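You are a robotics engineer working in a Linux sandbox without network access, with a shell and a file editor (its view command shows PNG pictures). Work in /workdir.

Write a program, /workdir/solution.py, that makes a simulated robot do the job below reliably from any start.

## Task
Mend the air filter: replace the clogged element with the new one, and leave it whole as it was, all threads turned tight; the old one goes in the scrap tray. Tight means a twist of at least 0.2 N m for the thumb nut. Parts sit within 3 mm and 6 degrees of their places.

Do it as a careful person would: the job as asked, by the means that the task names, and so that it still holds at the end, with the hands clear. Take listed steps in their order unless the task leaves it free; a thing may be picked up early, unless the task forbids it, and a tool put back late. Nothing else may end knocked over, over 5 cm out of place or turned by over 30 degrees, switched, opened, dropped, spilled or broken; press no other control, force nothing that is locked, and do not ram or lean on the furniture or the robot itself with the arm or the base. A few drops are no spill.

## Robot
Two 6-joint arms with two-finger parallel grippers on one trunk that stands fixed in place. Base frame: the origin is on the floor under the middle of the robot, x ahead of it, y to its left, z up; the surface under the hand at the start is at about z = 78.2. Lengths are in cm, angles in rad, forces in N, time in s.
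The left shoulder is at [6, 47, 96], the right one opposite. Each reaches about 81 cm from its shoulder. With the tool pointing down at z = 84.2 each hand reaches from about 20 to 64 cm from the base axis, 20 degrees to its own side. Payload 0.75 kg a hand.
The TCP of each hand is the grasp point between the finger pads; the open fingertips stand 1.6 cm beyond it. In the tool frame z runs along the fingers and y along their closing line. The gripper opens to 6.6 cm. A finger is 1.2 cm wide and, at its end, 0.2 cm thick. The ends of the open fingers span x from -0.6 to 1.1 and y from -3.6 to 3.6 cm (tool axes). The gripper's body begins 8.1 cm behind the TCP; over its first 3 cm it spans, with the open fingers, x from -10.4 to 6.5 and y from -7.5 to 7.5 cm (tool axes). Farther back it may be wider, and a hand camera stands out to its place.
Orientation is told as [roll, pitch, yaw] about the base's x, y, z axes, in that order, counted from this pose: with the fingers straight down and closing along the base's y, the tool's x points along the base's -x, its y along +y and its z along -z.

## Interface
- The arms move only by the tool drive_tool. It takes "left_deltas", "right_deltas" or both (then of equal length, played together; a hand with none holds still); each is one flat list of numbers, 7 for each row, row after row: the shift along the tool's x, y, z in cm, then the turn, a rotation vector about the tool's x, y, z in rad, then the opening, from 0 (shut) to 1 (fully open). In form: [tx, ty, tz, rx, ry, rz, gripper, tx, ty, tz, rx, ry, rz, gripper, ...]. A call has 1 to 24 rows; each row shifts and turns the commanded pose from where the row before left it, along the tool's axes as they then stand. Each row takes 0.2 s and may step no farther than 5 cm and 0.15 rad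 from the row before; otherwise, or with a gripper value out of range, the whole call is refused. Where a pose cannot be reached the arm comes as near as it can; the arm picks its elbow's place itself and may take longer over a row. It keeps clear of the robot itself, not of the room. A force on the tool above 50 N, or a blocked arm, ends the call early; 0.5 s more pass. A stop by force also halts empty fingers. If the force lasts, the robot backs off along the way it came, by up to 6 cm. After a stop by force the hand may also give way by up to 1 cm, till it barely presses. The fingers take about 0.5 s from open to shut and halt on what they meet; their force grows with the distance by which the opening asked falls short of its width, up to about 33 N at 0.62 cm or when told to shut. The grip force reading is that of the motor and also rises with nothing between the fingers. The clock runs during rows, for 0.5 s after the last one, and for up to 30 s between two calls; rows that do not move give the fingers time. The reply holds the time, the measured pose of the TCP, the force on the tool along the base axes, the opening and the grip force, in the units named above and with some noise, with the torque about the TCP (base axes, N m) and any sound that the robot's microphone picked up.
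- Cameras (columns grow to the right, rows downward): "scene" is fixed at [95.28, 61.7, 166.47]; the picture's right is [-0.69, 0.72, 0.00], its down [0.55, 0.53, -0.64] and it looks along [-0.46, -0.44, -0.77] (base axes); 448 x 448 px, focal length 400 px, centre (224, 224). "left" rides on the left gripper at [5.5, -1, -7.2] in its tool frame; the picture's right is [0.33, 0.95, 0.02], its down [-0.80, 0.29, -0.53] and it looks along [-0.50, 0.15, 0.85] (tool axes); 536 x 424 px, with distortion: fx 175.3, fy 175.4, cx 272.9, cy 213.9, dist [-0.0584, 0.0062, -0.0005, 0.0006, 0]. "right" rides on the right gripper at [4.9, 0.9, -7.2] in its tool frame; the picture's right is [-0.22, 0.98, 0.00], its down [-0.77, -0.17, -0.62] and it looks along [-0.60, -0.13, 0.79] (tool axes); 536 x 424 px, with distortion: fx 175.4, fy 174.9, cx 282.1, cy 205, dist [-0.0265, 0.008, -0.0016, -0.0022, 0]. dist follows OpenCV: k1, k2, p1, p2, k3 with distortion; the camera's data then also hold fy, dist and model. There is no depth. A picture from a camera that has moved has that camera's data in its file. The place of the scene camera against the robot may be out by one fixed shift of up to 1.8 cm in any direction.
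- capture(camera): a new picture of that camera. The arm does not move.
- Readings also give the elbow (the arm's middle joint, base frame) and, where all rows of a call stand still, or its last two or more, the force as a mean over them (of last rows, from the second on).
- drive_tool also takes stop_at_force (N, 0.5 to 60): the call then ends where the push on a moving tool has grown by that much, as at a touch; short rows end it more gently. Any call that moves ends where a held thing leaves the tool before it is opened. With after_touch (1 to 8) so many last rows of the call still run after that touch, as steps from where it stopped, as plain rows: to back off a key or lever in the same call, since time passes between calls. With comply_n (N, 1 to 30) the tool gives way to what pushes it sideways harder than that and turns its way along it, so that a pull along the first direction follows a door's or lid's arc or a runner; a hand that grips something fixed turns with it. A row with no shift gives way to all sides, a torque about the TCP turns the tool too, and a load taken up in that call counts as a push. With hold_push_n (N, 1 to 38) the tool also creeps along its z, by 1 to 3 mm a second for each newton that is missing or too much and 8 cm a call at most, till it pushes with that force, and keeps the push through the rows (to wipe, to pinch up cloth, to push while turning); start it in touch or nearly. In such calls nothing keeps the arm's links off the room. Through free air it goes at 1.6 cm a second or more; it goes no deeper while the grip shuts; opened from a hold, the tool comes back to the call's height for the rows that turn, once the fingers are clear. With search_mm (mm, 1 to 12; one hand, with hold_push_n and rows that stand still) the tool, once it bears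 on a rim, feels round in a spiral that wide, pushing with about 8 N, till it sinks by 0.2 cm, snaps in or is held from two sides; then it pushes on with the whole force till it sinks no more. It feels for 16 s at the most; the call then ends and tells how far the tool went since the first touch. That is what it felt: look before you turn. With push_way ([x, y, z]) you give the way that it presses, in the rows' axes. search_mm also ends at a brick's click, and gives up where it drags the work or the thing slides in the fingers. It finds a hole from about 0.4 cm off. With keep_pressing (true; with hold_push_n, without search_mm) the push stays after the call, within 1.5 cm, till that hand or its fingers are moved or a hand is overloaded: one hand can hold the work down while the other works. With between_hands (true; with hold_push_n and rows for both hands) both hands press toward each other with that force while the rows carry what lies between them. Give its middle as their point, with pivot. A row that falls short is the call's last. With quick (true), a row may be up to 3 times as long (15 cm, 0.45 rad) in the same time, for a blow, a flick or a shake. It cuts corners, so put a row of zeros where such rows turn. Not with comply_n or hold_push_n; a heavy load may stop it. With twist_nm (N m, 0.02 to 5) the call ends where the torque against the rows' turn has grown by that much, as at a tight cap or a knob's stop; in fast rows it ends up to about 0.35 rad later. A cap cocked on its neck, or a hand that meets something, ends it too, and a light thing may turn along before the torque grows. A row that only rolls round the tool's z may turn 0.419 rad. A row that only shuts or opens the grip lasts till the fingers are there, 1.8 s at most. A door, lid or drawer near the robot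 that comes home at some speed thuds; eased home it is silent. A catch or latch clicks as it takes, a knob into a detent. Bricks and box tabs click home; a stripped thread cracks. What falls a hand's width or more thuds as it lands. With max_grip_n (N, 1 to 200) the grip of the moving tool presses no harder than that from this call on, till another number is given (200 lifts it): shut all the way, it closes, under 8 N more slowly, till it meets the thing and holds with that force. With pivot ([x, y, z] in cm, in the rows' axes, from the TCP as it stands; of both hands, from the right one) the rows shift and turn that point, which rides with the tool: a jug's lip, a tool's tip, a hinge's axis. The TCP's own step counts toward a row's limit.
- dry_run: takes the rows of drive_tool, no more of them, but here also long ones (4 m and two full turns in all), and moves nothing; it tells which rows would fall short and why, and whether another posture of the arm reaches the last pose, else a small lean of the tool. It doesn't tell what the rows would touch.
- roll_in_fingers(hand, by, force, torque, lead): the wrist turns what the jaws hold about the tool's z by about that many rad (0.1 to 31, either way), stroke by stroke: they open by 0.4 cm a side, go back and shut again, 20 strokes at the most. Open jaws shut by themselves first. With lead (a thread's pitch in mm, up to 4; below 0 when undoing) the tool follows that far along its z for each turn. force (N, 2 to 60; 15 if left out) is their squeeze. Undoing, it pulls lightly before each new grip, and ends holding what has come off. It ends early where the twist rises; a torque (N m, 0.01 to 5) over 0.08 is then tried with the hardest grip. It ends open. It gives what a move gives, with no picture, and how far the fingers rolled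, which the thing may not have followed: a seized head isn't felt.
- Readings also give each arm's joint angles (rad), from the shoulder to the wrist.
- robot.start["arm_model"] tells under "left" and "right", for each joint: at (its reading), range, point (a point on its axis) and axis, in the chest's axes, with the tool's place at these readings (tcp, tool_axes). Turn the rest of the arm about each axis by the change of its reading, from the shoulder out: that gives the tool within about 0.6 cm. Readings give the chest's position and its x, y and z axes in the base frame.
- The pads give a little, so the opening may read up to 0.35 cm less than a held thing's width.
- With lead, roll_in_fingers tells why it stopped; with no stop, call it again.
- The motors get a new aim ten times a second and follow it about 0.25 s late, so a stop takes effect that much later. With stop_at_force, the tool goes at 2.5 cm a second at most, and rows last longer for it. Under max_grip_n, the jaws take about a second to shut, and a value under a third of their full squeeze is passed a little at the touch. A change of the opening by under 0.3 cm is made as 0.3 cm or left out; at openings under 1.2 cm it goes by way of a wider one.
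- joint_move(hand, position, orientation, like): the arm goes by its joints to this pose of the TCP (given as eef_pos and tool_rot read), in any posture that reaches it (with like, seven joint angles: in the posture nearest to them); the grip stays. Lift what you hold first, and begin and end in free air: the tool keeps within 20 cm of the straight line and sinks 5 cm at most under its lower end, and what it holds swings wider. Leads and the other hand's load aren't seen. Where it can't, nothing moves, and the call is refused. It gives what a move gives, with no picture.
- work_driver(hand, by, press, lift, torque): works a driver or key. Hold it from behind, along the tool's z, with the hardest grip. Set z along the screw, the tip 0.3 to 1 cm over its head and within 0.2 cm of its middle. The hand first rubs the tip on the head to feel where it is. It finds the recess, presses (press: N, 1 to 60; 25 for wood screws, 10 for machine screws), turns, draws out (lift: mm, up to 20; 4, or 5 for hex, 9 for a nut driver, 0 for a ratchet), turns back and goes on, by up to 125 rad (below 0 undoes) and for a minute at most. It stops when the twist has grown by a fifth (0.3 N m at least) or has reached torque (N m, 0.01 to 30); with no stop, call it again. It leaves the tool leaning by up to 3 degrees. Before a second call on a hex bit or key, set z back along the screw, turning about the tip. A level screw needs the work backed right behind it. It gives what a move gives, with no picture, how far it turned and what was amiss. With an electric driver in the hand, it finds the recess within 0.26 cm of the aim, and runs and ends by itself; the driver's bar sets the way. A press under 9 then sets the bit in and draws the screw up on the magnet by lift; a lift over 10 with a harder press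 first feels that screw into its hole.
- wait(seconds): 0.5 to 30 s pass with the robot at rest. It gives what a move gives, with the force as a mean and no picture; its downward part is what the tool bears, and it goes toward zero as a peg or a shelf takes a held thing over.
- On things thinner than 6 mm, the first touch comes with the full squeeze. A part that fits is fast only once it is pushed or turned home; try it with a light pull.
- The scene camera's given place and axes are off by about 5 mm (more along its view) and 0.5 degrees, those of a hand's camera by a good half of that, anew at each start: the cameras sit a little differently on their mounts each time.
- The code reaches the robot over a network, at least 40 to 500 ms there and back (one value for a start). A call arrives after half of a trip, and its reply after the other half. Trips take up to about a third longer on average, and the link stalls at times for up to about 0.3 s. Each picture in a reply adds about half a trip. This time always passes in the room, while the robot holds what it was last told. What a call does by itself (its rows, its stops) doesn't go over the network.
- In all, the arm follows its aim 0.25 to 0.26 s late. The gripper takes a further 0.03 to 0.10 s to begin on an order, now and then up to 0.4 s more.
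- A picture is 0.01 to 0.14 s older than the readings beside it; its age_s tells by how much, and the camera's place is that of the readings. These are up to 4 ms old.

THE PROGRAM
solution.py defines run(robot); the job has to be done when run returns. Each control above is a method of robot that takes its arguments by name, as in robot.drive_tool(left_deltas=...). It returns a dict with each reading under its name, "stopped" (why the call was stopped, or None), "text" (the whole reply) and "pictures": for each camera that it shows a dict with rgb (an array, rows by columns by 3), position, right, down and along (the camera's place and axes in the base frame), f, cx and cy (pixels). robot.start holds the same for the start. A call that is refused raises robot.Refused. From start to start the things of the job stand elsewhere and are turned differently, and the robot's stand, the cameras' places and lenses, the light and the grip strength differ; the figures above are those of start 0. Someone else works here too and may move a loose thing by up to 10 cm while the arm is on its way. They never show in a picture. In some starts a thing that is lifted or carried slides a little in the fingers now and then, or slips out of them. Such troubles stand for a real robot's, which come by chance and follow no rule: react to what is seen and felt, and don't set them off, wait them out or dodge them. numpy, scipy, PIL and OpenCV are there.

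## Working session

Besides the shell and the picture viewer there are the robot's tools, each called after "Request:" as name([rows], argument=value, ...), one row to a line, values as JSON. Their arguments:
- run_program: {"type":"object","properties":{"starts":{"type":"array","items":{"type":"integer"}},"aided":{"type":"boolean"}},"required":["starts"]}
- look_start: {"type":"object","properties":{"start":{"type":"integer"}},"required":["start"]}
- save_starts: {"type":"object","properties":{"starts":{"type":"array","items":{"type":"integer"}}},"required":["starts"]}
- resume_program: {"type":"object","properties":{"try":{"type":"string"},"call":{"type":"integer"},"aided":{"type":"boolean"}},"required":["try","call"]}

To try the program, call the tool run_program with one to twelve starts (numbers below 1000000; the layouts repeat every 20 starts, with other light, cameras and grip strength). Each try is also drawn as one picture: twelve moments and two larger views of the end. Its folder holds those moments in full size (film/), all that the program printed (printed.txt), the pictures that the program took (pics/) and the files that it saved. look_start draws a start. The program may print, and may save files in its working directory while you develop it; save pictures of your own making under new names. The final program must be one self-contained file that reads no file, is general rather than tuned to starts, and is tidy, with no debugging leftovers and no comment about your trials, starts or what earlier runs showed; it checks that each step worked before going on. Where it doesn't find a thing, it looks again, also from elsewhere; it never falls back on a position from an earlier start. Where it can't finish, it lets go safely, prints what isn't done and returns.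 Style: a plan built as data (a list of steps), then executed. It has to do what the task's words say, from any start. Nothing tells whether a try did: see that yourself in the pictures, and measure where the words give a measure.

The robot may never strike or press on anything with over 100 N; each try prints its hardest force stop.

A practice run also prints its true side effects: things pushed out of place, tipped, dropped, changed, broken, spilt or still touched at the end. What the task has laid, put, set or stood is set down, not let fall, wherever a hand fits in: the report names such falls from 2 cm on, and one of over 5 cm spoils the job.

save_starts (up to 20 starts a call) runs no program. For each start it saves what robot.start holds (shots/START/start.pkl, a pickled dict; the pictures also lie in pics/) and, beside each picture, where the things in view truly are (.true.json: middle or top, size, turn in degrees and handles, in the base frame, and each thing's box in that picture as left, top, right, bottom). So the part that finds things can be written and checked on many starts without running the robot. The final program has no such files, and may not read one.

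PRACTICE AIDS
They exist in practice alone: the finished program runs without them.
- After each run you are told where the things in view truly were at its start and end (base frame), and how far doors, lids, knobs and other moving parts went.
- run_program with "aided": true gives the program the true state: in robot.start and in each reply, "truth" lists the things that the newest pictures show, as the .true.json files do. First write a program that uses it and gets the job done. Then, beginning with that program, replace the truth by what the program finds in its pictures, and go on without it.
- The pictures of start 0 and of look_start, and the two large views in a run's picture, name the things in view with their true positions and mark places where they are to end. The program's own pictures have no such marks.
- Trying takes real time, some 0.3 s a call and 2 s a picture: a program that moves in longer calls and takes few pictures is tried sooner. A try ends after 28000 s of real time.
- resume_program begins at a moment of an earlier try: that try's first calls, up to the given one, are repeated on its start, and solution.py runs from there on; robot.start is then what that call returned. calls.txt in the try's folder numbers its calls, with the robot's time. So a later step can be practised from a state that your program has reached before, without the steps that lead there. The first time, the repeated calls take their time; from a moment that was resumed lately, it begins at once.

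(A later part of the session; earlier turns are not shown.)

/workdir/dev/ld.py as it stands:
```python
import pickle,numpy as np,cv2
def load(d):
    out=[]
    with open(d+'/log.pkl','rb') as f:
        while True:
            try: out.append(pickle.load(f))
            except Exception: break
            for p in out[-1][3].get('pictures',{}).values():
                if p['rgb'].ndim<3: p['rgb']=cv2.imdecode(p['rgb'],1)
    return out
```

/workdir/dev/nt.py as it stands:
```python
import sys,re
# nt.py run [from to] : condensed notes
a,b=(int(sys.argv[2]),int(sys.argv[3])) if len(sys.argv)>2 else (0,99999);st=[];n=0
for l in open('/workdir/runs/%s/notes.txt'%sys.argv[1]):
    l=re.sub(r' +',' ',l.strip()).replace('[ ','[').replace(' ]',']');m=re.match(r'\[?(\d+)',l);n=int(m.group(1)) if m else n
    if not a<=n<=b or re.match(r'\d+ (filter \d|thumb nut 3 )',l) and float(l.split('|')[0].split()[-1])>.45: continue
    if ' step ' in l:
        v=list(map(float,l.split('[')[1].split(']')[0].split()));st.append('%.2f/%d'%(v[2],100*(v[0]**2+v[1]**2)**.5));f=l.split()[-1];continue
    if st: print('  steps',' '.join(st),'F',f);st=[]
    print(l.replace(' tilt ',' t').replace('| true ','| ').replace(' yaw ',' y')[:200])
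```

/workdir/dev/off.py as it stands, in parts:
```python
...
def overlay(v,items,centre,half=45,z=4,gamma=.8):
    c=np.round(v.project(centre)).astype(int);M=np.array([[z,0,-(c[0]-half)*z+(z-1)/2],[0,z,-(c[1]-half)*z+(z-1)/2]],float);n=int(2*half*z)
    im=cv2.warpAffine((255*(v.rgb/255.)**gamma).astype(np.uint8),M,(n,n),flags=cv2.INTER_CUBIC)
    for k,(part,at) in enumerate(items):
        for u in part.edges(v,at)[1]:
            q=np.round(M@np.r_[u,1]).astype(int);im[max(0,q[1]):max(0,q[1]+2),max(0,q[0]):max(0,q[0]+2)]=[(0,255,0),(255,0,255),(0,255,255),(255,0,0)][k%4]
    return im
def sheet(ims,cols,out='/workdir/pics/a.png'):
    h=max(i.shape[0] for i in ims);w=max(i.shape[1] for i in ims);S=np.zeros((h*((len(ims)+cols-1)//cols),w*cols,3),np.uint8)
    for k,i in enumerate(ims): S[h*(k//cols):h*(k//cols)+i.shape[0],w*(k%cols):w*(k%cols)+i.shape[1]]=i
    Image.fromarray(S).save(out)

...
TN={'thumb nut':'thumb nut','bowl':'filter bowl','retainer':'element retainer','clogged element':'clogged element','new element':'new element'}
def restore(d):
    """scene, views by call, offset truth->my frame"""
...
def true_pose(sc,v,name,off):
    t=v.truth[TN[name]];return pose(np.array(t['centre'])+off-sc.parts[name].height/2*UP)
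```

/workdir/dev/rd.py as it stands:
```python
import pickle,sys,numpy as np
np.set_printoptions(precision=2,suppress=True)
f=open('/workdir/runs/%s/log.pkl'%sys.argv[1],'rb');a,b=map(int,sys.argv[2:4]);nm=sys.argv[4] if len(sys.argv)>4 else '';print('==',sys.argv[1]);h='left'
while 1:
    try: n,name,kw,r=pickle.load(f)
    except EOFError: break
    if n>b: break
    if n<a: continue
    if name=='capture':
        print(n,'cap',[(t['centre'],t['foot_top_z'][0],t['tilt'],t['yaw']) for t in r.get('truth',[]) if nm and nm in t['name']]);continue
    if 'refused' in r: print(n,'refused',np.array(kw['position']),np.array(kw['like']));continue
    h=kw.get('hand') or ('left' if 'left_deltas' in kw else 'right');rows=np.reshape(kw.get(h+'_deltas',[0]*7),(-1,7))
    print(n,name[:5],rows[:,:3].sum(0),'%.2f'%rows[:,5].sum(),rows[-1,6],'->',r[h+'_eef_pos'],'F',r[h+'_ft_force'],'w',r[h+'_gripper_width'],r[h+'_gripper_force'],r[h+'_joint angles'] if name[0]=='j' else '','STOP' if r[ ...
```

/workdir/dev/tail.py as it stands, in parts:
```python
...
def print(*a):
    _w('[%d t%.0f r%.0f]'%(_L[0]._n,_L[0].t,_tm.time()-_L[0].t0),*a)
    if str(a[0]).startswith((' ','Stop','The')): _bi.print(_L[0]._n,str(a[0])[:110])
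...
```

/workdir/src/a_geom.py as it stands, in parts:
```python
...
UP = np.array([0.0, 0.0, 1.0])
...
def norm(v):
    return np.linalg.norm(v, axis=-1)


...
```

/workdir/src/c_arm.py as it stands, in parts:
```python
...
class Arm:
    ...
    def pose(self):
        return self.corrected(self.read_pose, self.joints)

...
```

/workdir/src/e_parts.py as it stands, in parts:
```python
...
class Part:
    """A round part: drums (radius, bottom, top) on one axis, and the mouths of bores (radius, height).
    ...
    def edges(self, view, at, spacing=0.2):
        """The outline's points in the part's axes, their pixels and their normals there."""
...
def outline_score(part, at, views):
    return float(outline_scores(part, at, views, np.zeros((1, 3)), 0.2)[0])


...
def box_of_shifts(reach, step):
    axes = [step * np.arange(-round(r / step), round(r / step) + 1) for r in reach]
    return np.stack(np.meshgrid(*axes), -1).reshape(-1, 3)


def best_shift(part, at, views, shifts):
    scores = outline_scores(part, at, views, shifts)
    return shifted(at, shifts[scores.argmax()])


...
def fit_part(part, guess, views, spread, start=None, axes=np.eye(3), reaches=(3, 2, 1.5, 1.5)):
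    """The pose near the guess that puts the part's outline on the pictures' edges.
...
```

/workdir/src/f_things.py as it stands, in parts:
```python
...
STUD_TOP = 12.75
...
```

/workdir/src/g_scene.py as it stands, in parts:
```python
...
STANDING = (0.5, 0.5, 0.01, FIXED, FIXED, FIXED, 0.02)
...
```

```bash
cd /workdir; grep " filter " runs/020_start40/notes.txt | awk '$1>400 && $1<600' | cut -c1-100; echo; grep -E "^    (34[4-9]|35[0-9]|36[0-2]) " runs/020_start41/notes.txt | cut -c1-120; grep " filter " runs/020_start41/notes.txt | awk '$1>250 && $1<345' | cut -c1-100; python dev/rd.py 020_start41 347 362 "new element" | cut -c1-200
```

```text
    406 filter 2 [ 46.77 -11.37  78.28] tilt 0 0.70 | true [46.7, -11.2] z0 78.2 tilt 0 yaw -78.0
    433 filter 1 [ 46.76 -11.38  78.28] tilt 0 0.67 | true [46.7, -11.2] z0 78.2 tilt 0 yaw -78.0
    455 filter 2 [ 46.77 -11.36  78.28] tilt 0 0.61 | true [46.7, -11.2] z0 78.2 tilt 0 yaw -78.0
    470 filter 1 [ 46.79 -11.07  78.28] tilt 0 0.63 | true [46.7, -11.2] z0 78.2 tilt 0 yaw -78.0
    482 filter 1 [ 46.82 -11.1   78.28] tilt 0 0.60 | true [46.7, -11.2] z0 78.2 tilt 0 yaw -78.0
    493 filter 1 [ 46.81 -11.02  78.28] tilt 0 0.64 | true [46.7, -11.2] z0 78.2 tilt 0 yaw -78.0
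    504 filter 1 [ 46.85 -11.07  78.28] tilt 0 0.62 | true [46.7, -11.2] z0 78.2 tilt 0 yaw -78.0
    516 filter 1 [ 46.76 -11.06  78.28] tilt 0 0.66 | true [46.7, -11.2] z0 78.2 tilt 0 yaw -78.0
    528 filter 1 [ 46.86 -11.12  78.28] tilt 0 0.57 | true [46.7, -11.2] z0 78.2 tilt 0 yaw -78.0
    539 filter 1 [ 46.8  -11.08  78.28] tilt 0 0.64 | true [46.7, -11.2] z0 78.2 tilt 0 yaw -78.0
    549 filter 1 [ 46.84 -11.1   78.28] tilt 0 0.63 | true [46.7, -11.2] z0 78.2 tilt 0 yaw -78.0
    567 filter 2 [ 46.77 -11.34  78.28] tilt 0 0.61 | true [46.7, -11.2] z0 78.2 tilt 0 yaw -79.0
    570 filter 1 [ 46.78 -11.33  78.28] tilt 0 0.67 | true [46.7, -11.2] z0 78.2 tilt 0 yaw -79.0
    584 filter 2 [ 46.75 -11.37  78.28] tilt 0 0.62 | true [46.7, -11.2] z0 78.2 tilt 0 yaw -79.0
    595 filter 2 [ 46.7  -11.39  78.28] tilt 0 0.62 | true [46.7, -11.2] z0 78.2 tilt 0 yaw -78.0

    347 new element held [39.29 -9.09 91.48] tilt 2 0.63 | true [39.3, -9.3] z0 91.4 tilt 1 yaw 116.0
    347 regrip  [-0.03 -0.11  0.02] tilt 1 0.00 
    347 filter 1 [ 38.24 -10.41  78.39] tilt 0 0.41 | true [39.4, -9.3] z0 78.4 tilt 0 yaw -46.0
    349 step  [ 0.01 -0.11  9.34] tilt 0 1.70 
    350 step  [-0.02  0.01  9.26] tilt 0 1.00 
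    351 step  [-0.05  0.01  9.06] tilt 0 1.60 
    352 step  [0.04 0.09 8.56] tilt 0 2.90 
    353 step  [ 0.11 -0.04  8.35] tilt 0 1.40 
    354 step  [ 0.06 -0.02  8.16] tilt 0 4.60 
    355 step  [-0.09  0.15  8.01] tilt 0 3.50 
    356 step  [-0.07  0.37  8.01] tilt 0 7.60 
    357 step  [-0.04  0.34  7.82] tilt 0 5.70 
    358 step  [0.2  0.1  4.43] tilt 0 2.00 
    359 step  [0.72 0.02 2.08] tilt 0 2.70 
    360 step  [0.44 0.07 1.76] tilt 0 2.50 
    361 step  [0.39 0.07 1.49] tilt 0 2.30 
    362 step  [0.13 0.12 0.82] tilt 0 2.20 
    256 filter 1 [39.26 -9.27 78.39] tilt 0 0.66 | true [39.4, -9.3] z0 78.4 tilt 0 yaw -46.0
    263 filter 1 [39.28 -9.28 78.39] tilt 0 0.64 | true [39.4, -9.3] z0 78.4 tilt 0 yaw -46.0
    288 filter 1 [39.28 -9.22 78.39] tilt 0 0.65 | true [39.4, -9.3] z0 78.4 tilt 0 yaw -46.0
    292 filter 1 [39.31 -9.25 78.39] tilt 0 0.52 | true [39.4, -9.3] z0 78.4 tilt 0 yaw -46.0
== 020_start41
347 cap [([39.3, -9.3, 93.9], 91.4, 1, 116.0)]
348 drive [1.18 1.41 0.67] -0.00 0.0 -> [38.51, -9.64, 95.96] F [8.2, -10.2, -0.9] w 3.5 12.4  
349 drive [-0.47 -0.03  0.65] 0.01 0.0 -> [38.55, -9.73, 95.73] F [5.9, -8.4, 1.7] w 3.5 12.3  
350 drive [-0.42  0.    0.48] -0.00 0.0 -> [38.57, -9.73, 95.65] F [3.1, -3.7, 1.0] w 3.5 13.0  
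351 drive [-0.43  0.    0.52] -0.00 0.0 -> [38.49, -9.79, 95.46] F [0.9, -1.7, 1.6] w 3.5 12.6  
352 drive [-0.54 -0.06  0.53] 0.00 0.0 -> [38.43, -9.69, 94.95] F [1.0, -0.9, 2.9] w 3.5 12.5  
353 drive [-0.17 -0.04  0.26] 0.00 0.0 -> [38.48, -9.71, 94.74] F [-1.7, 1.6, 1.4] w 3.5 13.0  
354 drive [-0.18 -0.03  0.23] 0.00 0.0 -> [38.61, -9.84, 94.56] F [3.5, -4.7, 4.6] w 3.51 12.9  
355 drive [-0.29  0.03  0.23] -0.00 0.0 -> [38.58, -10.02, 94.43] F [0.3, -1.3, 3.5] w 3.5 12.3  
356 drive [-0.47  0.03  0.23] -0.01 0.0 -> [38.54, -10.01, 94.42] F [3.5, -5.8, 7.6] w 3.5 12.5  
357 drive [-0.4   0.01  0.24] -0.00 0.0 -> [38.3, -9.83, 94.22] F [1.4, -3.6, 5.7] w 3.5 11.4  
358 drive [-1.57 -0.2   1.97] 0.01 0.0 -> [37.84, -9.8, 90.81] F [-1.1, -0.7, 2.0] w 3.4 11.5  
359 drive [-1.51 -0.4   1.89] 0.01 0.0 -> [38.08, -9.84, 88.48] F [-0.5, -4.9, 2.7] w 3.4 11.3  
360 drive [-0.24 -0.23  0.23] 0.01 0.0 -> [38.09, -9.86, 88.18] F [-1.7, -1.5, 2.5] w 3.4 11.3  
361 drive [-0.23 -0.18  0.24] 0.01 0.0 -> [38.29, -9.9, 87.92] F [0.2, -4.1, 2.3] w 3.4 11.3  
362 drive [-0.26 -0.06  0.24] 0.00 0.0 -> [38.35, -9.77, 87.26] F [0.6, -3.8, 2.2] w 3.4 11.2  
```

```bash
cd /workdir; cat dev/off.py; cat dev/pc.py; python dev/pc.py runs/020_start41 1 1.5 347; cp pics/a.png pics/b.png;  python dev/pc.py runs/020_start40 1 1.5 470; python -c "
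import cv2,numpy as np
cv2.imwrite('pics/a.png',np.hstack([cv2.imread('pics/b.png'),cv2.imread('pics/a.png')]))"
```

```text
import sys,glob,pickle,time,types
sys.path.insert(0,'/workdir/dev')
from ld import load
from PIL import Image
for f in sorted(glob.glob('/workdir/src/*.py')): exec(compile(open(f).read(),f,'exec'))
np.set_printoptions(precision=2,suppress=True,linewidth=200)
def replay(d):
    L=load(d);rb=types.SimpleNamespace(start=L[0][3]);arms={h:Arm(rb,h) for h in ('left','right')};views=[];T={}
    for n,name,kw,r in L:
        for t in r.get('truth') or []: T[t['name']]=t
        if 'left_eef_pos' in r:
            for a in arms.values(): a.reading=r
        if name=='capture' and kw['camera']!='scene':
            rb.capture=lambda camera:r;v=arms[kw['camera']].photo();v.call=n;v.truth=dict(T);views.append(v)
    for a in arms.values():
        ms=[inverse(v.tool)@v.told for v in views if v.arm is a][:9]
        a.told_mount=pose(np.mean([m[:3,3] for m in ms],0),Rotation.from_matrix([m[:3,:3] for m in ms]).mean().as_matrix());a.robot=None;a.reading=None
    return list(arms.values()),views,T
def overlay(v,items,centre,half=45,z=4,gamma=.8):
    c=np.round(v.project(centre)).astype(int);M=np.array([[z,0,-(c[0]-half)*z+(z-1)/2],[0,z,-(c[1]-half)*z+(z-1)/2]],float);n=int(2*half*z)
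    im=cv2.warpAffine((255*(v.rgb/255.)**gamma).astype(np.uint8),M,(n,n),flags=cv2.INTER_CUBIC)
    for k,(part,at) in enumerate(items):
        for u in part.edges(v,at)[1]:
            q=np.round(M@np.r_[u,1]).astype(int);im[max(0,q[1]):max(0,q[1]+2),max(0,q[0]):max(0,q[0]+2)]=[(0,255,0),(255,0,255),(0,255,255),(255,0,0)][k%4]
    return im
def sheet(ims,cols,out='/workdir/pics/a.png'):
    h=max(i.shape[0] for i in ims);w=max(i.shape[1] for i in ims);S=np.zeros((h*((len(ims)+cols-1)//cols),w*cols,3),np.uint8)
    for k,i in enumerate(ims): S[h*(k//cols):h*(k//cols)+i.shape[0],w*(k%cols):w*(k%cols)+i.shape[1]]=i
    Image.fromarray(S).save(out)

def note(name,at,score=0,tag=''): print('   ',name,tag,at[:3,3],'tilt %.0f'%np.degrees(angle_between(at[:3,2],UP)),'%.2f'%score)
TN={'thumb nut':'thumb nut','bowl':'filter bowl','retainer':'element retainer','clogged element':'clogged element','new element':'new element'}
def restore(d):
    """scene, views by call, offset truth->my frame"""
    arms,views,T=replay(d);st=pickle.load(open(d+'/state.pkl','rb'));b=Bench();b.height=st['height'];b.tones=st['tones'].astype(np.float32);b.bare=st['bare']
    for a,k in zip(arms,st['arms']): a.__dict__.update(k)
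    for v in views: v.arm.place_view(v)
    sc=Scene(b,views[:18]);t=views[17].truth.get('air filter base');off=None
    if t: off=sc.base.pose[:3,3]-np.r_[t['centre'][:2],t['foot_top_z'][0]]
    sc.final=st['poses'];sc.arms=arms
    return sc,{v.call:v for v in views},off
def true_pose(sc,v,name,off):
    t=v.truth[TN[name]];return pose(np.array(t['centre'])+off-sc.parts[name].height/2*UP)
from off import *
# pc.py run cols scale calls...
L={n:r for n,name,kw,r in load(sys.argv[1]) if name=='capture'};ims=[]
for n in map(int,sys.argv[4:]):
    n=min(k for k in L if k>=n);im=list(L[n]['pictures'].values())[0]['rgb'];im=cv2.resize(im,None,fx=float(sys.argv[3]),fy=float(sys.argv[3]),interpolation=cv2.INTER_AREA).copy();cv2.putText(im,str(n),(4,16),0,.5,(255,255,0));ims.append(im)
sheet(ims,int(sys.argv[2]))Traceback (most recent call last):
  File "/workdir/dev/pc.py", line 1, in <module>
    from off import *
  File "/workdir/dev/off.py", line 5, in <module>
    for f in sorted(glob.glob('/workdir/src/*.py')): exec(compile(open(f).read(),f,'exec'))
                                                     ~~~~^^^^^^^^^^^^^^^^^^^^^^^^^^^^^^^^^^
  File "/workdir/src/a_geom.py", line 13, in <module>
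    from scipy.optimize import least_squares
    from ._optimize import *
    from scipy.linalg import cholesky, issymmetric, LinAlgError
    from ._cythonized_array_utils import *
  File "scipy/linalg/_cythonized_array_utils.pyx", line 11, in init scipy.linalg._cythonized_array_utils
    from scipy._lib._array_api import (Array, array_namespace, is_lazy_array,
                                       is_numpy, is_marray, xp_result_device,
                                       xp_size, xp_result_type)
    from scipy._lib.array_api_compat import (
    ...<11 lines>...
    )
    from numpy import *  # noqa: F403  # pyright: ignore[reportWildcardImportFromLibrary]
    ^^^^^^^^^^^^^^^^^^^
  File "<frozen importlib._bootstrap>", line 1418, in _handle_fromlist
  File "<frozen importlib._bootstrap>", line 1420, in _handle_fromlist
    import numpy.f2py as f2py
    from . import diagnose, f2py2e
    from . import (
    ...<8 lines>...
    )
    from .crackfortran import markoutercomma
    from pathlib import Path
    from ._local import *
    import ntpath
  File "<frozen importlib._bootstrap>", line 1360, in _find_and_load
  File "<frozen importlib._bootstrap>", line 1331, in _find_and_load_unlocked
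  File "<frozen importlib._bootstrap>", line 935, in _load_unlocked
  File "<frozen importlib._bootstrap>", line 1176, in exec_module
  File "<frozen ntpath>", line 172, in <module>
  File "/workdir/dev/nt.py", line 3, in <module>
    a,b=(int(sys.argv[2]),int(sys.argv[3])) if len(sys.argv)>2 else (0,99999);st=[];n=0
                          ~~~^^^^^^^^^^^^^
ValueError: invalid literal for int() with base 10: '1.5'
Traceback (most recent call last):
  File "/workdir/dev/pc.py", line 1, in <module>
    from off import *
  File "/workdir/dev/off.py", line 5, in <module>
    for f in sorted(glob.glob('/workdir/src/*.py')): exec(compile(open(f).read(),f,'exec'))
                                                     ~~~~^^^^^^^^^^^^^^^^^^^^^^^^^^^^^^^^^^
  File "/workdir/src/a_geom.py", line 13, in <module>
    from scipy.optimize import least_squares
  File "scipy/linalg/_cythonized_array_utils.pyx", line 11, in init scipy.linalg._cythonized_array_utils
  File "/workdir/dev/nt.py", line 3, in <module>
    a,b=(int(sys.argv[2]),int(sys.argv[3])) if len(sys.argv)>2 else (0,99999);st=[];n=0
                          ~~~^^^^^^^^^^^^^
ValueError: invalid literal for int() with base 10: '1.5'
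```

View /workdir/pics/a.png

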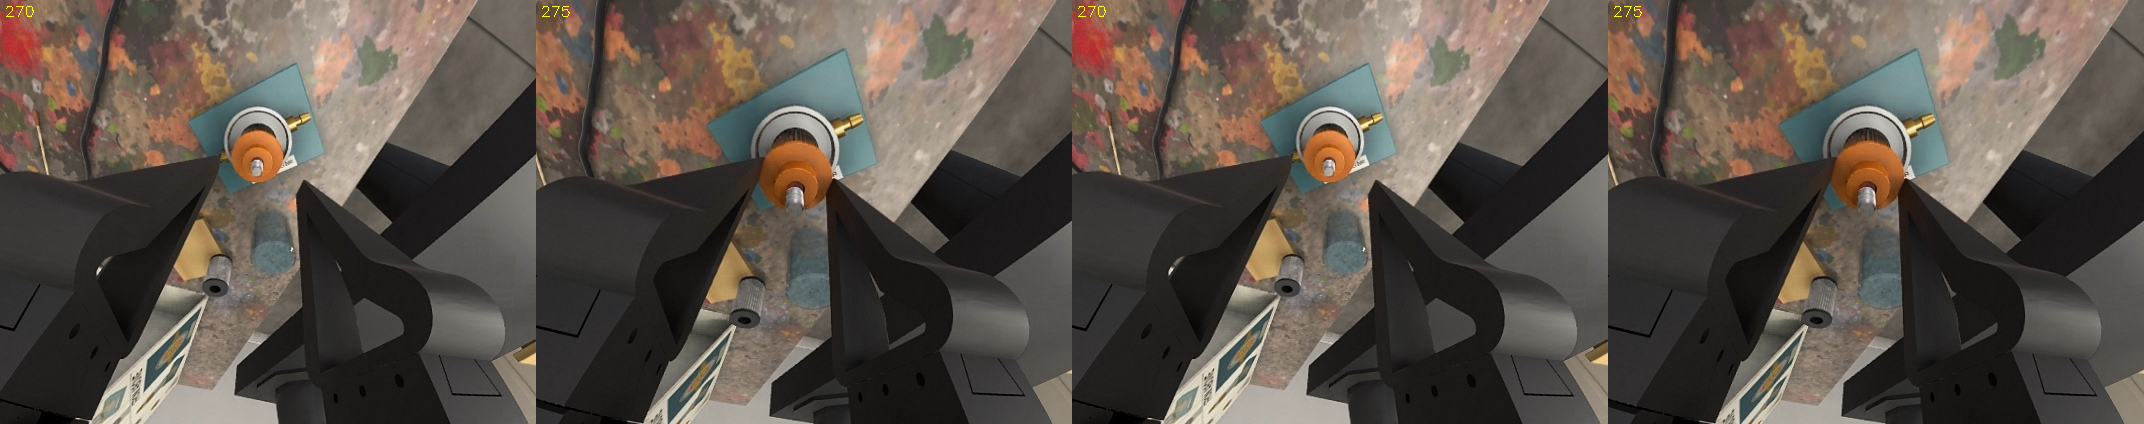

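```bash
cd /workdir; [ -f dev/nt.py ] && mv dev/nt.py dev/nn.py; rm -f dev/__pycache__/nt.*; python dev/pc.py runs/020_start41 1 1.5 347; cp pics/a.png pics/b.png;  python dev/pc.py runs/020_start40 1 1.5 470; python -c "
import cv2,numpy as np
cv2.imwrite('pics/a.png',np.hstack([cv2.imread('pics/b.png'),cv2.imread('pics/a.png')]))"
```

```text
(no output)
```

View /workdir/pics/a.png

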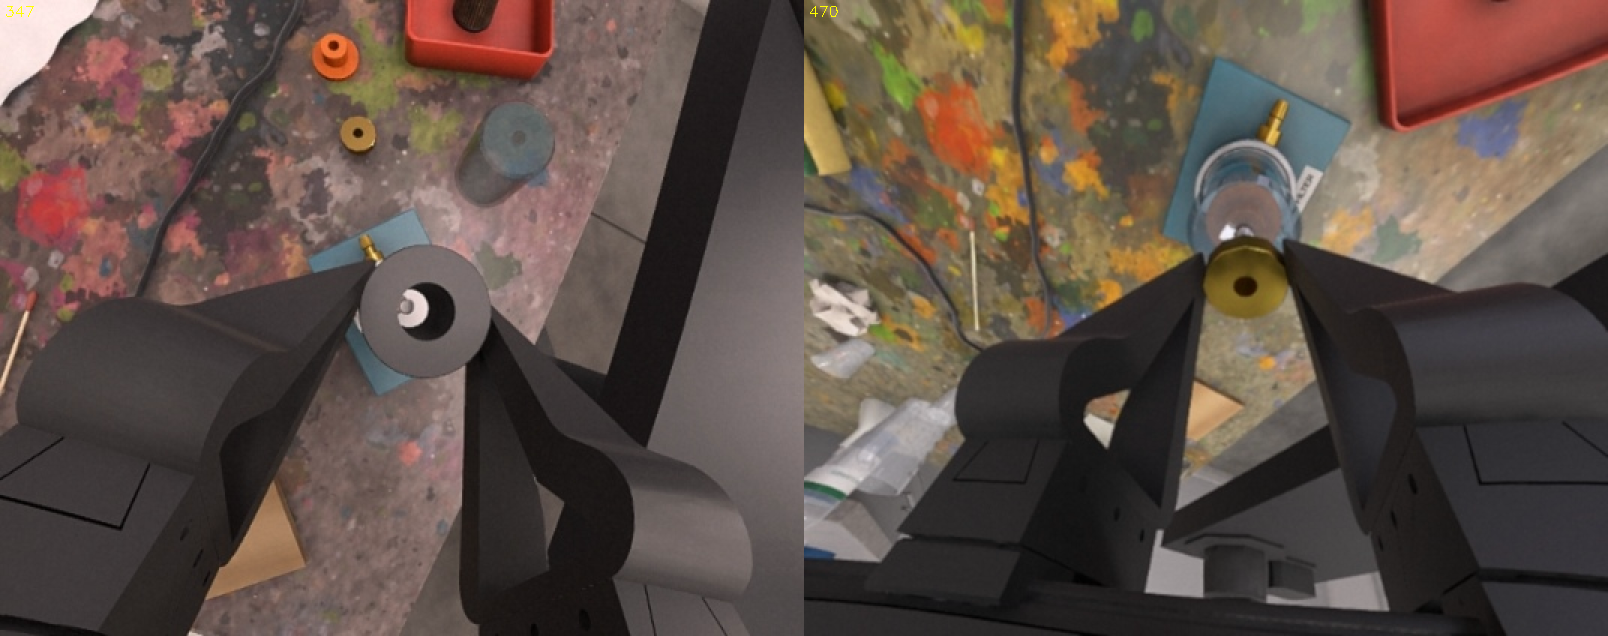

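```bash
cd /workdir; cat > dev/t1.py <<'E'
from off import *
sc,V,off=restore('runs/020_start40');print(off,sc.scale)
ims=[]
for n in (470,482,433):
    v=V[n]
    for k in TN: sc.parts[k].pose=true_pose(sc,v,k,off)
    b=sc.base
    for xy in ([46.77,-11.36],[46.79,-11.07]):
        at=pose(np.r_[xy,b.pose[2,3]]);print(n,xy,outline_score(b,at,[v]),fit_part(b,at,[v],STANDING)[0][:3,3],fit_part(b,at,[v],STANDING)[1])
        ims.append(overlay(v,[(b,at)],at[:3,3]+6*UP,half=50,z=4))
sheet(ims[0::2]+ims[1::2],3)
E
python dev/t1.py
```

```text
[ 0.08 -0.19  0.09] 0.9594119434003163
470 [46.77, -11.36] 0.5890825635522857 [ 46.81 -11.41  78.29] 0.9913677134449793
470 [46.79, -11.07] 0.635442288223299 [ 46.81 -11.1   78.29] 0.98335358178507
482 [46.77, -11.36] 0.6212593249315885 [ 46.77 -11.36  78.29] 0.9919690799942775
482 [46.79, -11.07] 0.6479597835006985 [ 46.81 -11.11  78.29] 0.9727069173871916
433 [46.77, -11.36] 0.6609996087392696 [ 46.76 -11.38  78.29] 0.9988785214223361
433 [46.79, -11.07] 0.44185856172242244 [ 46.82 -11.06  78.29] 0.9833617488916581
```

View /workdir/pics/a.png

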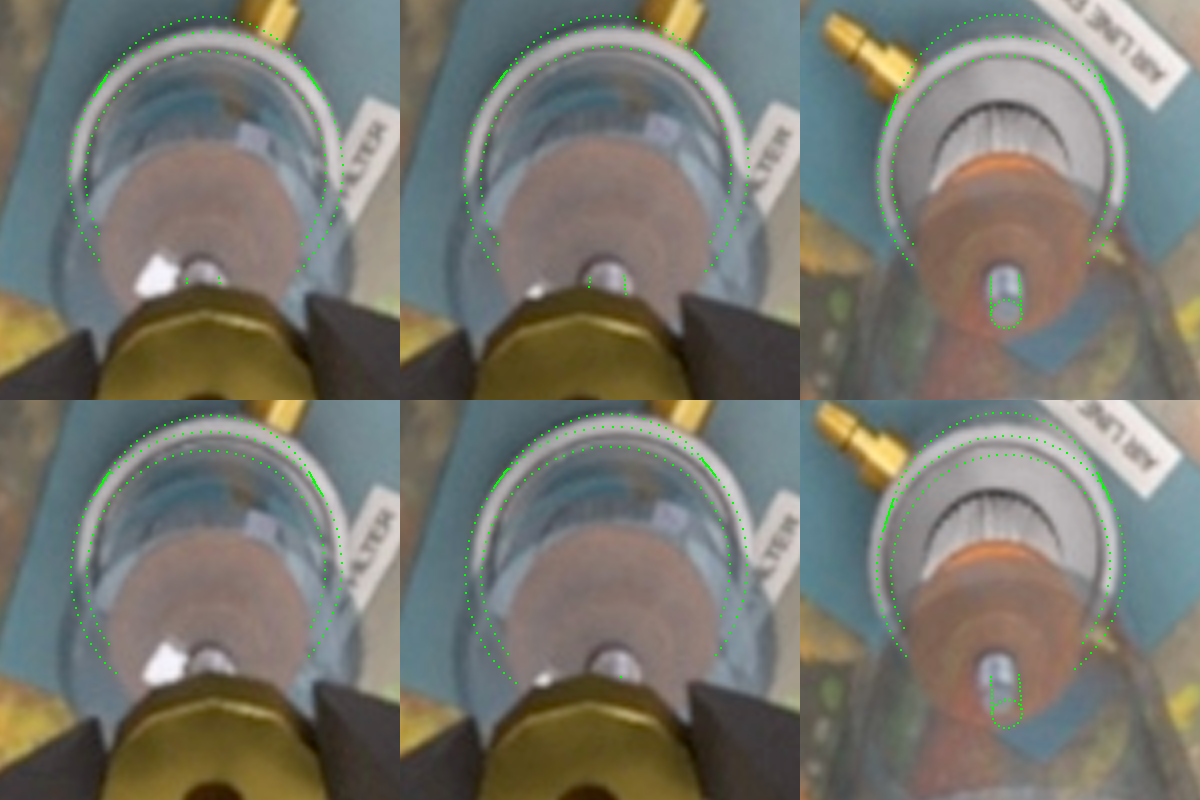

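```bash
cd /workdir; cat > dev/t2.py <<'E'
from off import *
import re,off as O
rng=np.random.default_rng(0);R={}
for d in sorted(glob.glob('runs/017_*')+glob.glob('runs/020_*')):
    sc,V,off=restore(d);s=sc.scale;z=sc.base.pose[2,3]
    N=[(int(m[1]),int(m[2]),np.array(m[3].split(),float)) for m in (re.match(r' +(\d+) filter (\d) \[(.*?)\]',l) for l in open(d+'/notes.txt')) if m]
    tb=lambda v:np.array(v.truth['air filter base']['centre'][:2])
    o=np.median([p[:2]-tb(V[n]) for n,k,p in N],0);off[:2]=o
    M={'old':sc.base,'rim':Part('f',[(3.4,4.59,4.6),(0.3,4.6,STUD_TOP)],[(3.0,4.6)],scale=s),'rim1':Part('f',[(0.3,4.6,STUD_TOP)],[(3.0,4.6),(3.4,4.6)],scale=s)}
    calls=sorted(V)
    for n,k,p in N:
        vs=[V[c] for c in calls if c<=n][-k:];v=vs[-1]
        for q in TN: sc.parts[q].pose=true_pose(sc,v,q,off)
        t=np.r_[tb(v)+o,z];g=pose(t+rng.uniform(-.06,.06,3)*[1,1,0])
        for name,b in M.items():
            b.screens=sc.base.screens
            st=best_shift(b,g,vs,box_of_shifts((1,1,0),.125));f,_=fit_part(b,st,vs,STANDING)
            cnt=sum(len(b.edges(x,g)[0]) for x in vs)
            R.setdefault(name,[]).append((d[5:],n,k,norm((f[:3,3]-t)[:2]),outline_score(b,f,vs),cnt))
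for name,r in R.items():
    e=np.array([x[3] for x in r]);print(name,len(e),np.percentile(e,[50,90,99]).round(3),'minscore',np.percentile([x[4] for x in r],[0,1,5,50]),'cnt',np.percentile([x[5] for x in r],[0,1,5,50]))
    for x in r:
        if x[3]>.22: print('   ',x[:3],'%.2f %.2f %d'%x[3:])
E
time python dev/t2.py
```

```text
old 421 [0.04 0.09 0.35] minscore [0.38 0.48 0.53 0.63] cnt [ 17.  124.6 184.  381. ]
    ('017_start26', 501, 1) 0.37 0.57 201
    ('017_start26', 583, 1) 0.36 0.57 198
    ('017_start28', 494, 1) 0.24 0.63 184
    ('020_start23', 77, 1) 0.36 0.62 196
    ('020_start23', 196, 1) 0.26 0.49 196
    ('020_start23', 201, 1) 0.46 0.55 195
    ('020_start23', 505, 1) 0.27 0.55 206
    ('020_start40', 183, 1) 0.26 0.60 198
    ('020_start40', 189, 1) 0.32 0.59 195
    ('020_start40', 470, 1) 0.29 0.62 205
    ('020_start40', 493, 1) 0.34 0.64 206
    ('020_start40', 539, 1) 0.28 0.62 202
    ('020_start40', 549, 1) 0.28 0.63 203
    ('020_start41', 347, 1) 1.07 0.38 17
    ('020_start41', 444, 1) 0.24 0.53 165
rim 421 [0.04 0.08 0.28] minscore [0.44 0.5  0.55 0.67] cnt [ 24.  124.4 141.  278. ]
    ('017_start22', 342, 1) 0.28 0.76 102
    ('017_start24', 510, 1) 0.27 0.61 141
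    ('017_start26', 170, 1) 0.27 0.56 156
    ('017_start26', 174, 1) 0.25 0.61 130
    ('017_start28', 218, 1) 0.43 0.44 182
    ('020_start23', 505, 1) 0.28 0.55 236
    ('020_start30', 178, 1) 0.35 0.57 138
    ('020_start40', 218, 1) 0.42 0.44 182
    ('020_start41', 347, 1) 1.64 0.55 24
rim1 421 [0.04 0.08 0.19] minscore [0.38 0.52 0.55 0.64] cnt [ 17.  115.6 129.  255. ]
    ('020_start23', 505, 1) 0.26 0.53 202
    ('020_start41', 347, 1) 1.07 0.38 17
    ('020_start41', 444, 1) 0.24 0.53 165
real	1m58.562s
user	2m37.901s
sys	0m2.472s
```

```bash
cd /workdir; cat > dev/t3.py <<'E'
from off import *
ims=[]
for d,ns in (('runs/020_start41',(556,590,721)),('runs/020_start30',None),('runs/020_start29',None)):
    sc,V,off=restore(d)
    if ns is None:
        import re
        ns=[int(l.split()[0])+2 for l in open(d+'/notes.txt') if 'bowl seated' in l][:-1][-2:]
    for n in ns:
        v=V[min(k for k in V if k>=n)];print(d,v.call,v.truth['filter bowl'])
        b=sc.parts['bowl'];at=true_pose(sc,v,'bowl',off);b.screens=[]
        ims.append(overlay(v,[],at[:3,3]+5*UP,half=90,z=2.4))
sheet(ims,3)
E
python dev/t3.py | cut -c1-250
```

```text
runs/020_start41 556 {'name': 'filter bowl', 'centre': [39.2, -7.8, 87.5], 'size': [5.3, 5.3, 7.0], 'yaw': 18.0, 'tilt': 4, 'foot_top_z': [83.8, 91.3]}
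runs/020_start41 590 {'name': 'filter bowl', 'centre': [39.3, -7.8, 87.6], 'size': [5.3, 5.3, 7.0], 'yaw': 19.0, 'tilt': 5, 'foot_top_z': [83.8, 91.4]}
runs/020_start41 721 {'name': 'filter bowl', 'centre': [39.2, -7.4, 87.3], 'size': [5.3, 5.3, 7.0], 'yaw': -155.0, 'tilt': 0, 'foot_top_z': [83.8, 90.8]}
runs/020_start30 456 {'name': 'filter bowl', 'centre': [36.5, 7.9, 86.6], 'size': [5.2, 5.2, 6.9], 'yaw': -26.0, 'tilt': 0, 'foot_top_z': [83.1, 90.1]}
runs/020_start30 468 {'name': 'filter bowl', 'centre': [36.5, 7.9, 86.6], 'size': [5.2, 5.2, 6.9], 'yaw': -26.0, 'tilt': 0, 'foot_top_z': [83.2, 90.1]}
runs/020_start29 459 {'name': 'filter bowl', 'centre': [49.7, -11.8, 87.8], 'size': [5.4, 5.4, 7.1], 'yaw': -68.0, 'tilt': 0, 'foot_top_z': [84.3, 91.4]}
```

View /workdir/pics/a.png

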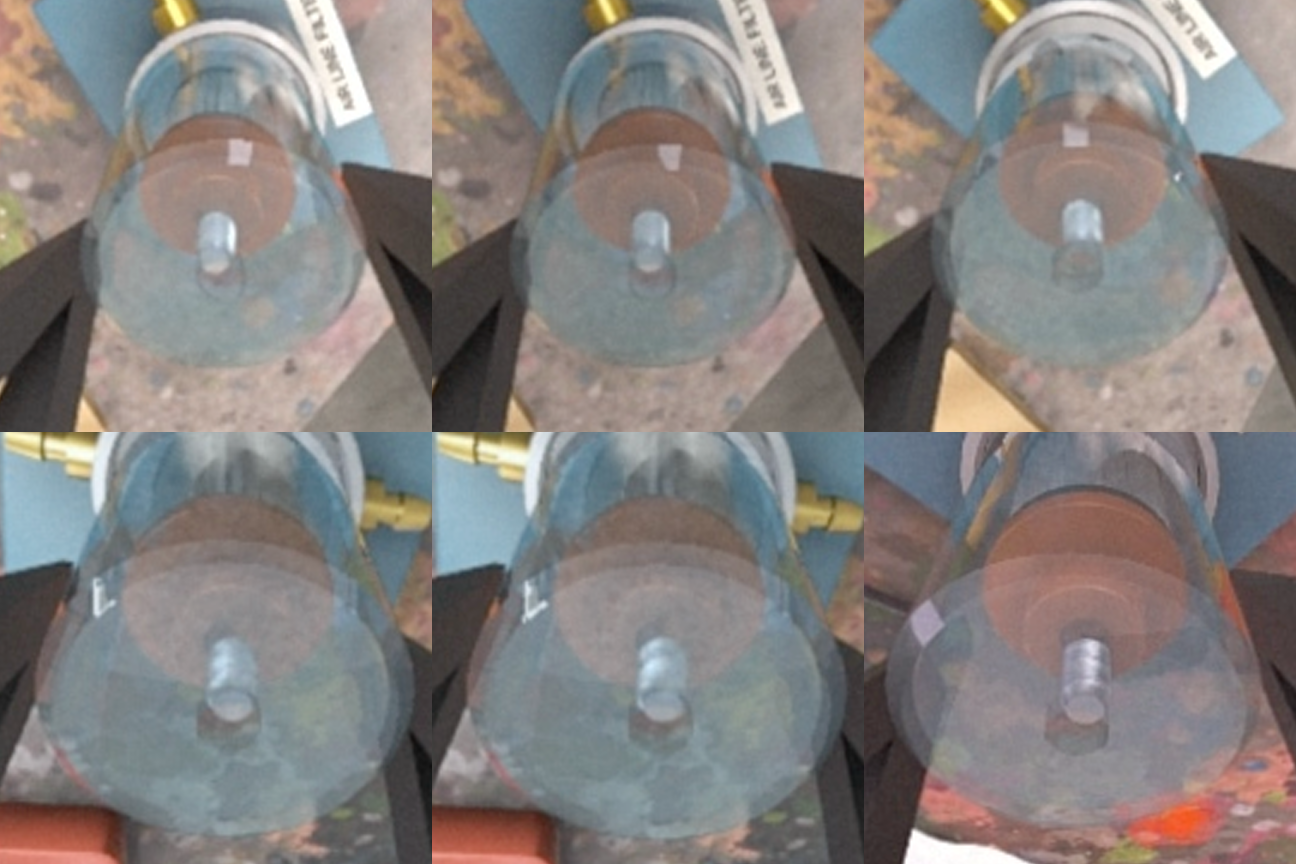

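```bash
cd /workdir; for d in runs/013_start27 runs/017_* runs/020_*; do echo $d; grep -A1 "bowl held\|bowl seated" $d/notes.txt | grep "bowl held\|regrip\|bowl seated" | python -c "
import sys,re
o=''
for l in sys.stdin:
    t=re.findall(r'tilt (\d+)',l)
    if 'held' in l: o+=' | %s s%s t%s/%s'%(l.split()[0],l.split('|')[0].split()[-1][1:],t[0],t[1])
    elif 'regrip' in l: o+=' (%s %s)'%(' '.join(re.search(r'\[(.*?)\]',l)[1].replace('0.','.').split()),t[0])
    else: o+=' S%s/%s'%(l.split('|')[0].split()[-1],t[1])
print(o)"; done
```

```text
runs/013_start27
 | 254 s.46 t1/0 (.09 .08 .06 0) | 258 s.33 t0/0 | 260 s.35 t0/0 | 572 s.39 t0/0 | 576 s.45 t1/0 | 578 s.45 t0/0 | 582 s.43 t0/0 | 584 s.47 t1/1 | 592 s.48 t1/1 | 595 s.48 t0/1 | 599 s.45 t1/1 | 602 s.47 t0/1 | 607 s.49 t1/2 | 610 s.46 t0/0 | 618 s.48 t1/2 | 621 s.48 t0/1 | 629 s.50 t1/1 | 632 s.48 t0/0 | 637 s.47 t1/1 | 640 s.46 t0/0 | 644 s.43 t1/1 | 647 s.50 t1/1 | 653 s.49 t1/1 | 656 s.45 t0/0 (-.1 .01 .09 1) | 664 s.49 t1/1 | 667 s.47 t1/1 | 675 s.45 t1/1 | 678 s.52 t1/1 (-.06 -.11 -. 1) | 686 s.50 t1/1 | 689 s.43 t1/1 | 697 s.39 t3/4 | 700 s.39 t1/2 (.04 .15 -.06 1) | 708 s.41 t1/1 | 711 s.47 t1/1 (.04 .1 -.07 1) | 719 s.42 t2/0 (-.04 -.11 .06 1) | 731 s.32 t1/1 (.05 .14 -.1 1) | 733 s.28 t26/3 (-.78 -1.12 2.18 25) | 758 s.35 t1/0 | 762 s.43 t0/0 | 764 s.43 t0/0 | 769 s.43 t1/1 | 772 s.43 t0/0 | 778 s.44 t1/0 | 780 s.45 t1/1 | 782 s.40 t1/1 | 784 s.40 t0/0
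runs/017_start22
 | 229 s.32 t1/1 (-. -.06 .06 0) | 238 s.35 t1/1 (.01 .02 -.03 0) | 422 s.33 t0/1 (.02 -.01 -. 0) | 431 s.40 t1/1 (.02 .05 .04 0) S1.71/1 S0.04/0
runs/017_start24
 | 237 s.40 t1/1 (.25 -.25 -.69 1) | 246 s.44 t1/3 (-.19 -.07 .03 1) | 461 s.44 t1/1 (-.09 -.01 .08 0) | 470 s.45 t1/1 (.02 .02 -.05 0) S0.02/0
runs/017_start26
 | 211 s.38 t0/0 (.09 .04 .04 0) | 220 s.39 t1/0 (-.05 -.05 -.03 0) | 431 s.43 t1/1 (.03 -.03 . 0) | 440 s.38 t0/0 (.03 -. .03 0) S-0.01/0
runs/017_start28
 | 225 s.47 t1/1 (.06 . .05 0) | 234 s.41 t1/0 (-.04 -.03 -.03 0) | 437 s.40 t0/0 (-.04 -.05 .09 0) | 446 s.42 t1/1 (-.01 .03 .02 0) S0.40/1 S0.04/0
runs/020_start23
 | 238 s.43 t0/0 (-.03 -.02 -.07 0) | 247 s.46 t1/0 (-.03 .01 . 0) | 442 s.42 t1/3 (.01 -.11 -.96 2) | 496 s.15 t83/88 | 505 s.51 t1/1 (.23 -.16 .21 1) S0.07/1 | 541 s.38 t2/1 (-.09 -.17 -.03 2) | 548 s.42 t0/0 (.01 -.01 -.02 0) S1.55/1 S-0.08/0
runs/020_start29
 | 232 s.41 t1/1 (.06 -.02 .01 0) | 241 s.46 t1/1 (.01 . .02 0) | 433 s.44 t0/0 (-.06 .02 .05 0) | 442 s.40 t1/1 (-. -.02 -. 0) S0.35/1 S0.00/0
runs/020_start30
 | 218 s.47 t1/1 (-.08 -.08 .16 1) | 227 s.37 t0/0 (-.03 -.01 -.04 0) | 420 s.56 t1/1 (.11 .01 .12 1) | 429 s.42 t1/1 (.02 .02 .03 0) S1.69/1 S0.44/1 S0.45/0 S0.10/0
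runs/020_start31
 | 215 s.41 t1/1 (-.03 -.08 .02 0) | 224 s.49 t1/0 (.03 -.02 -. 0) | 413 s.48 t0/0 (-.04 -.03 .04 0) | 422 s.44 t0/0 (.02 .03 .03 0) S0.03/0
runs/020_start40
 | 225 s.43 t0/0 (.05 -.07 -.01 0) | 234 s.47 t0/0 (-.02 .04 -. 0) | 424 s.44 t1/1 (-.05 -.01 .08 0) | 433 s.42 t1/0 (.03 -.02 -.02 0) S-0.01/0
runs/020_start41
 | 227 s.40 t1/1 (.09 .07 .04 0) | 236 s.41 t1/0 (.02 -.02 . 0) | 530 s.43 t1/1 (-.01 -. .01 0) | 539 s.39 t2/2 (.14 .06 -.75 0) S0.37/4 S0.37/4 S0.33/5 S0.33/5 S0.29/6 S0.27/6 S0.26/5 S0.28/6 S0.25/5 | 665 s.32 t2/7 (-.44 -.04 -.22 1) | 695 s.65 t1/1 (.08 -.07 .13 0) | 704 s.42 t0/0 (. -. . 0) S0.36/0 S0.35/1 S-0.04/0 | 764 s.56 t1/1 (.05 .22 -.14 2) | 771 s.43 t1/1 (-.01 -. .02 0) S0.08/0
```

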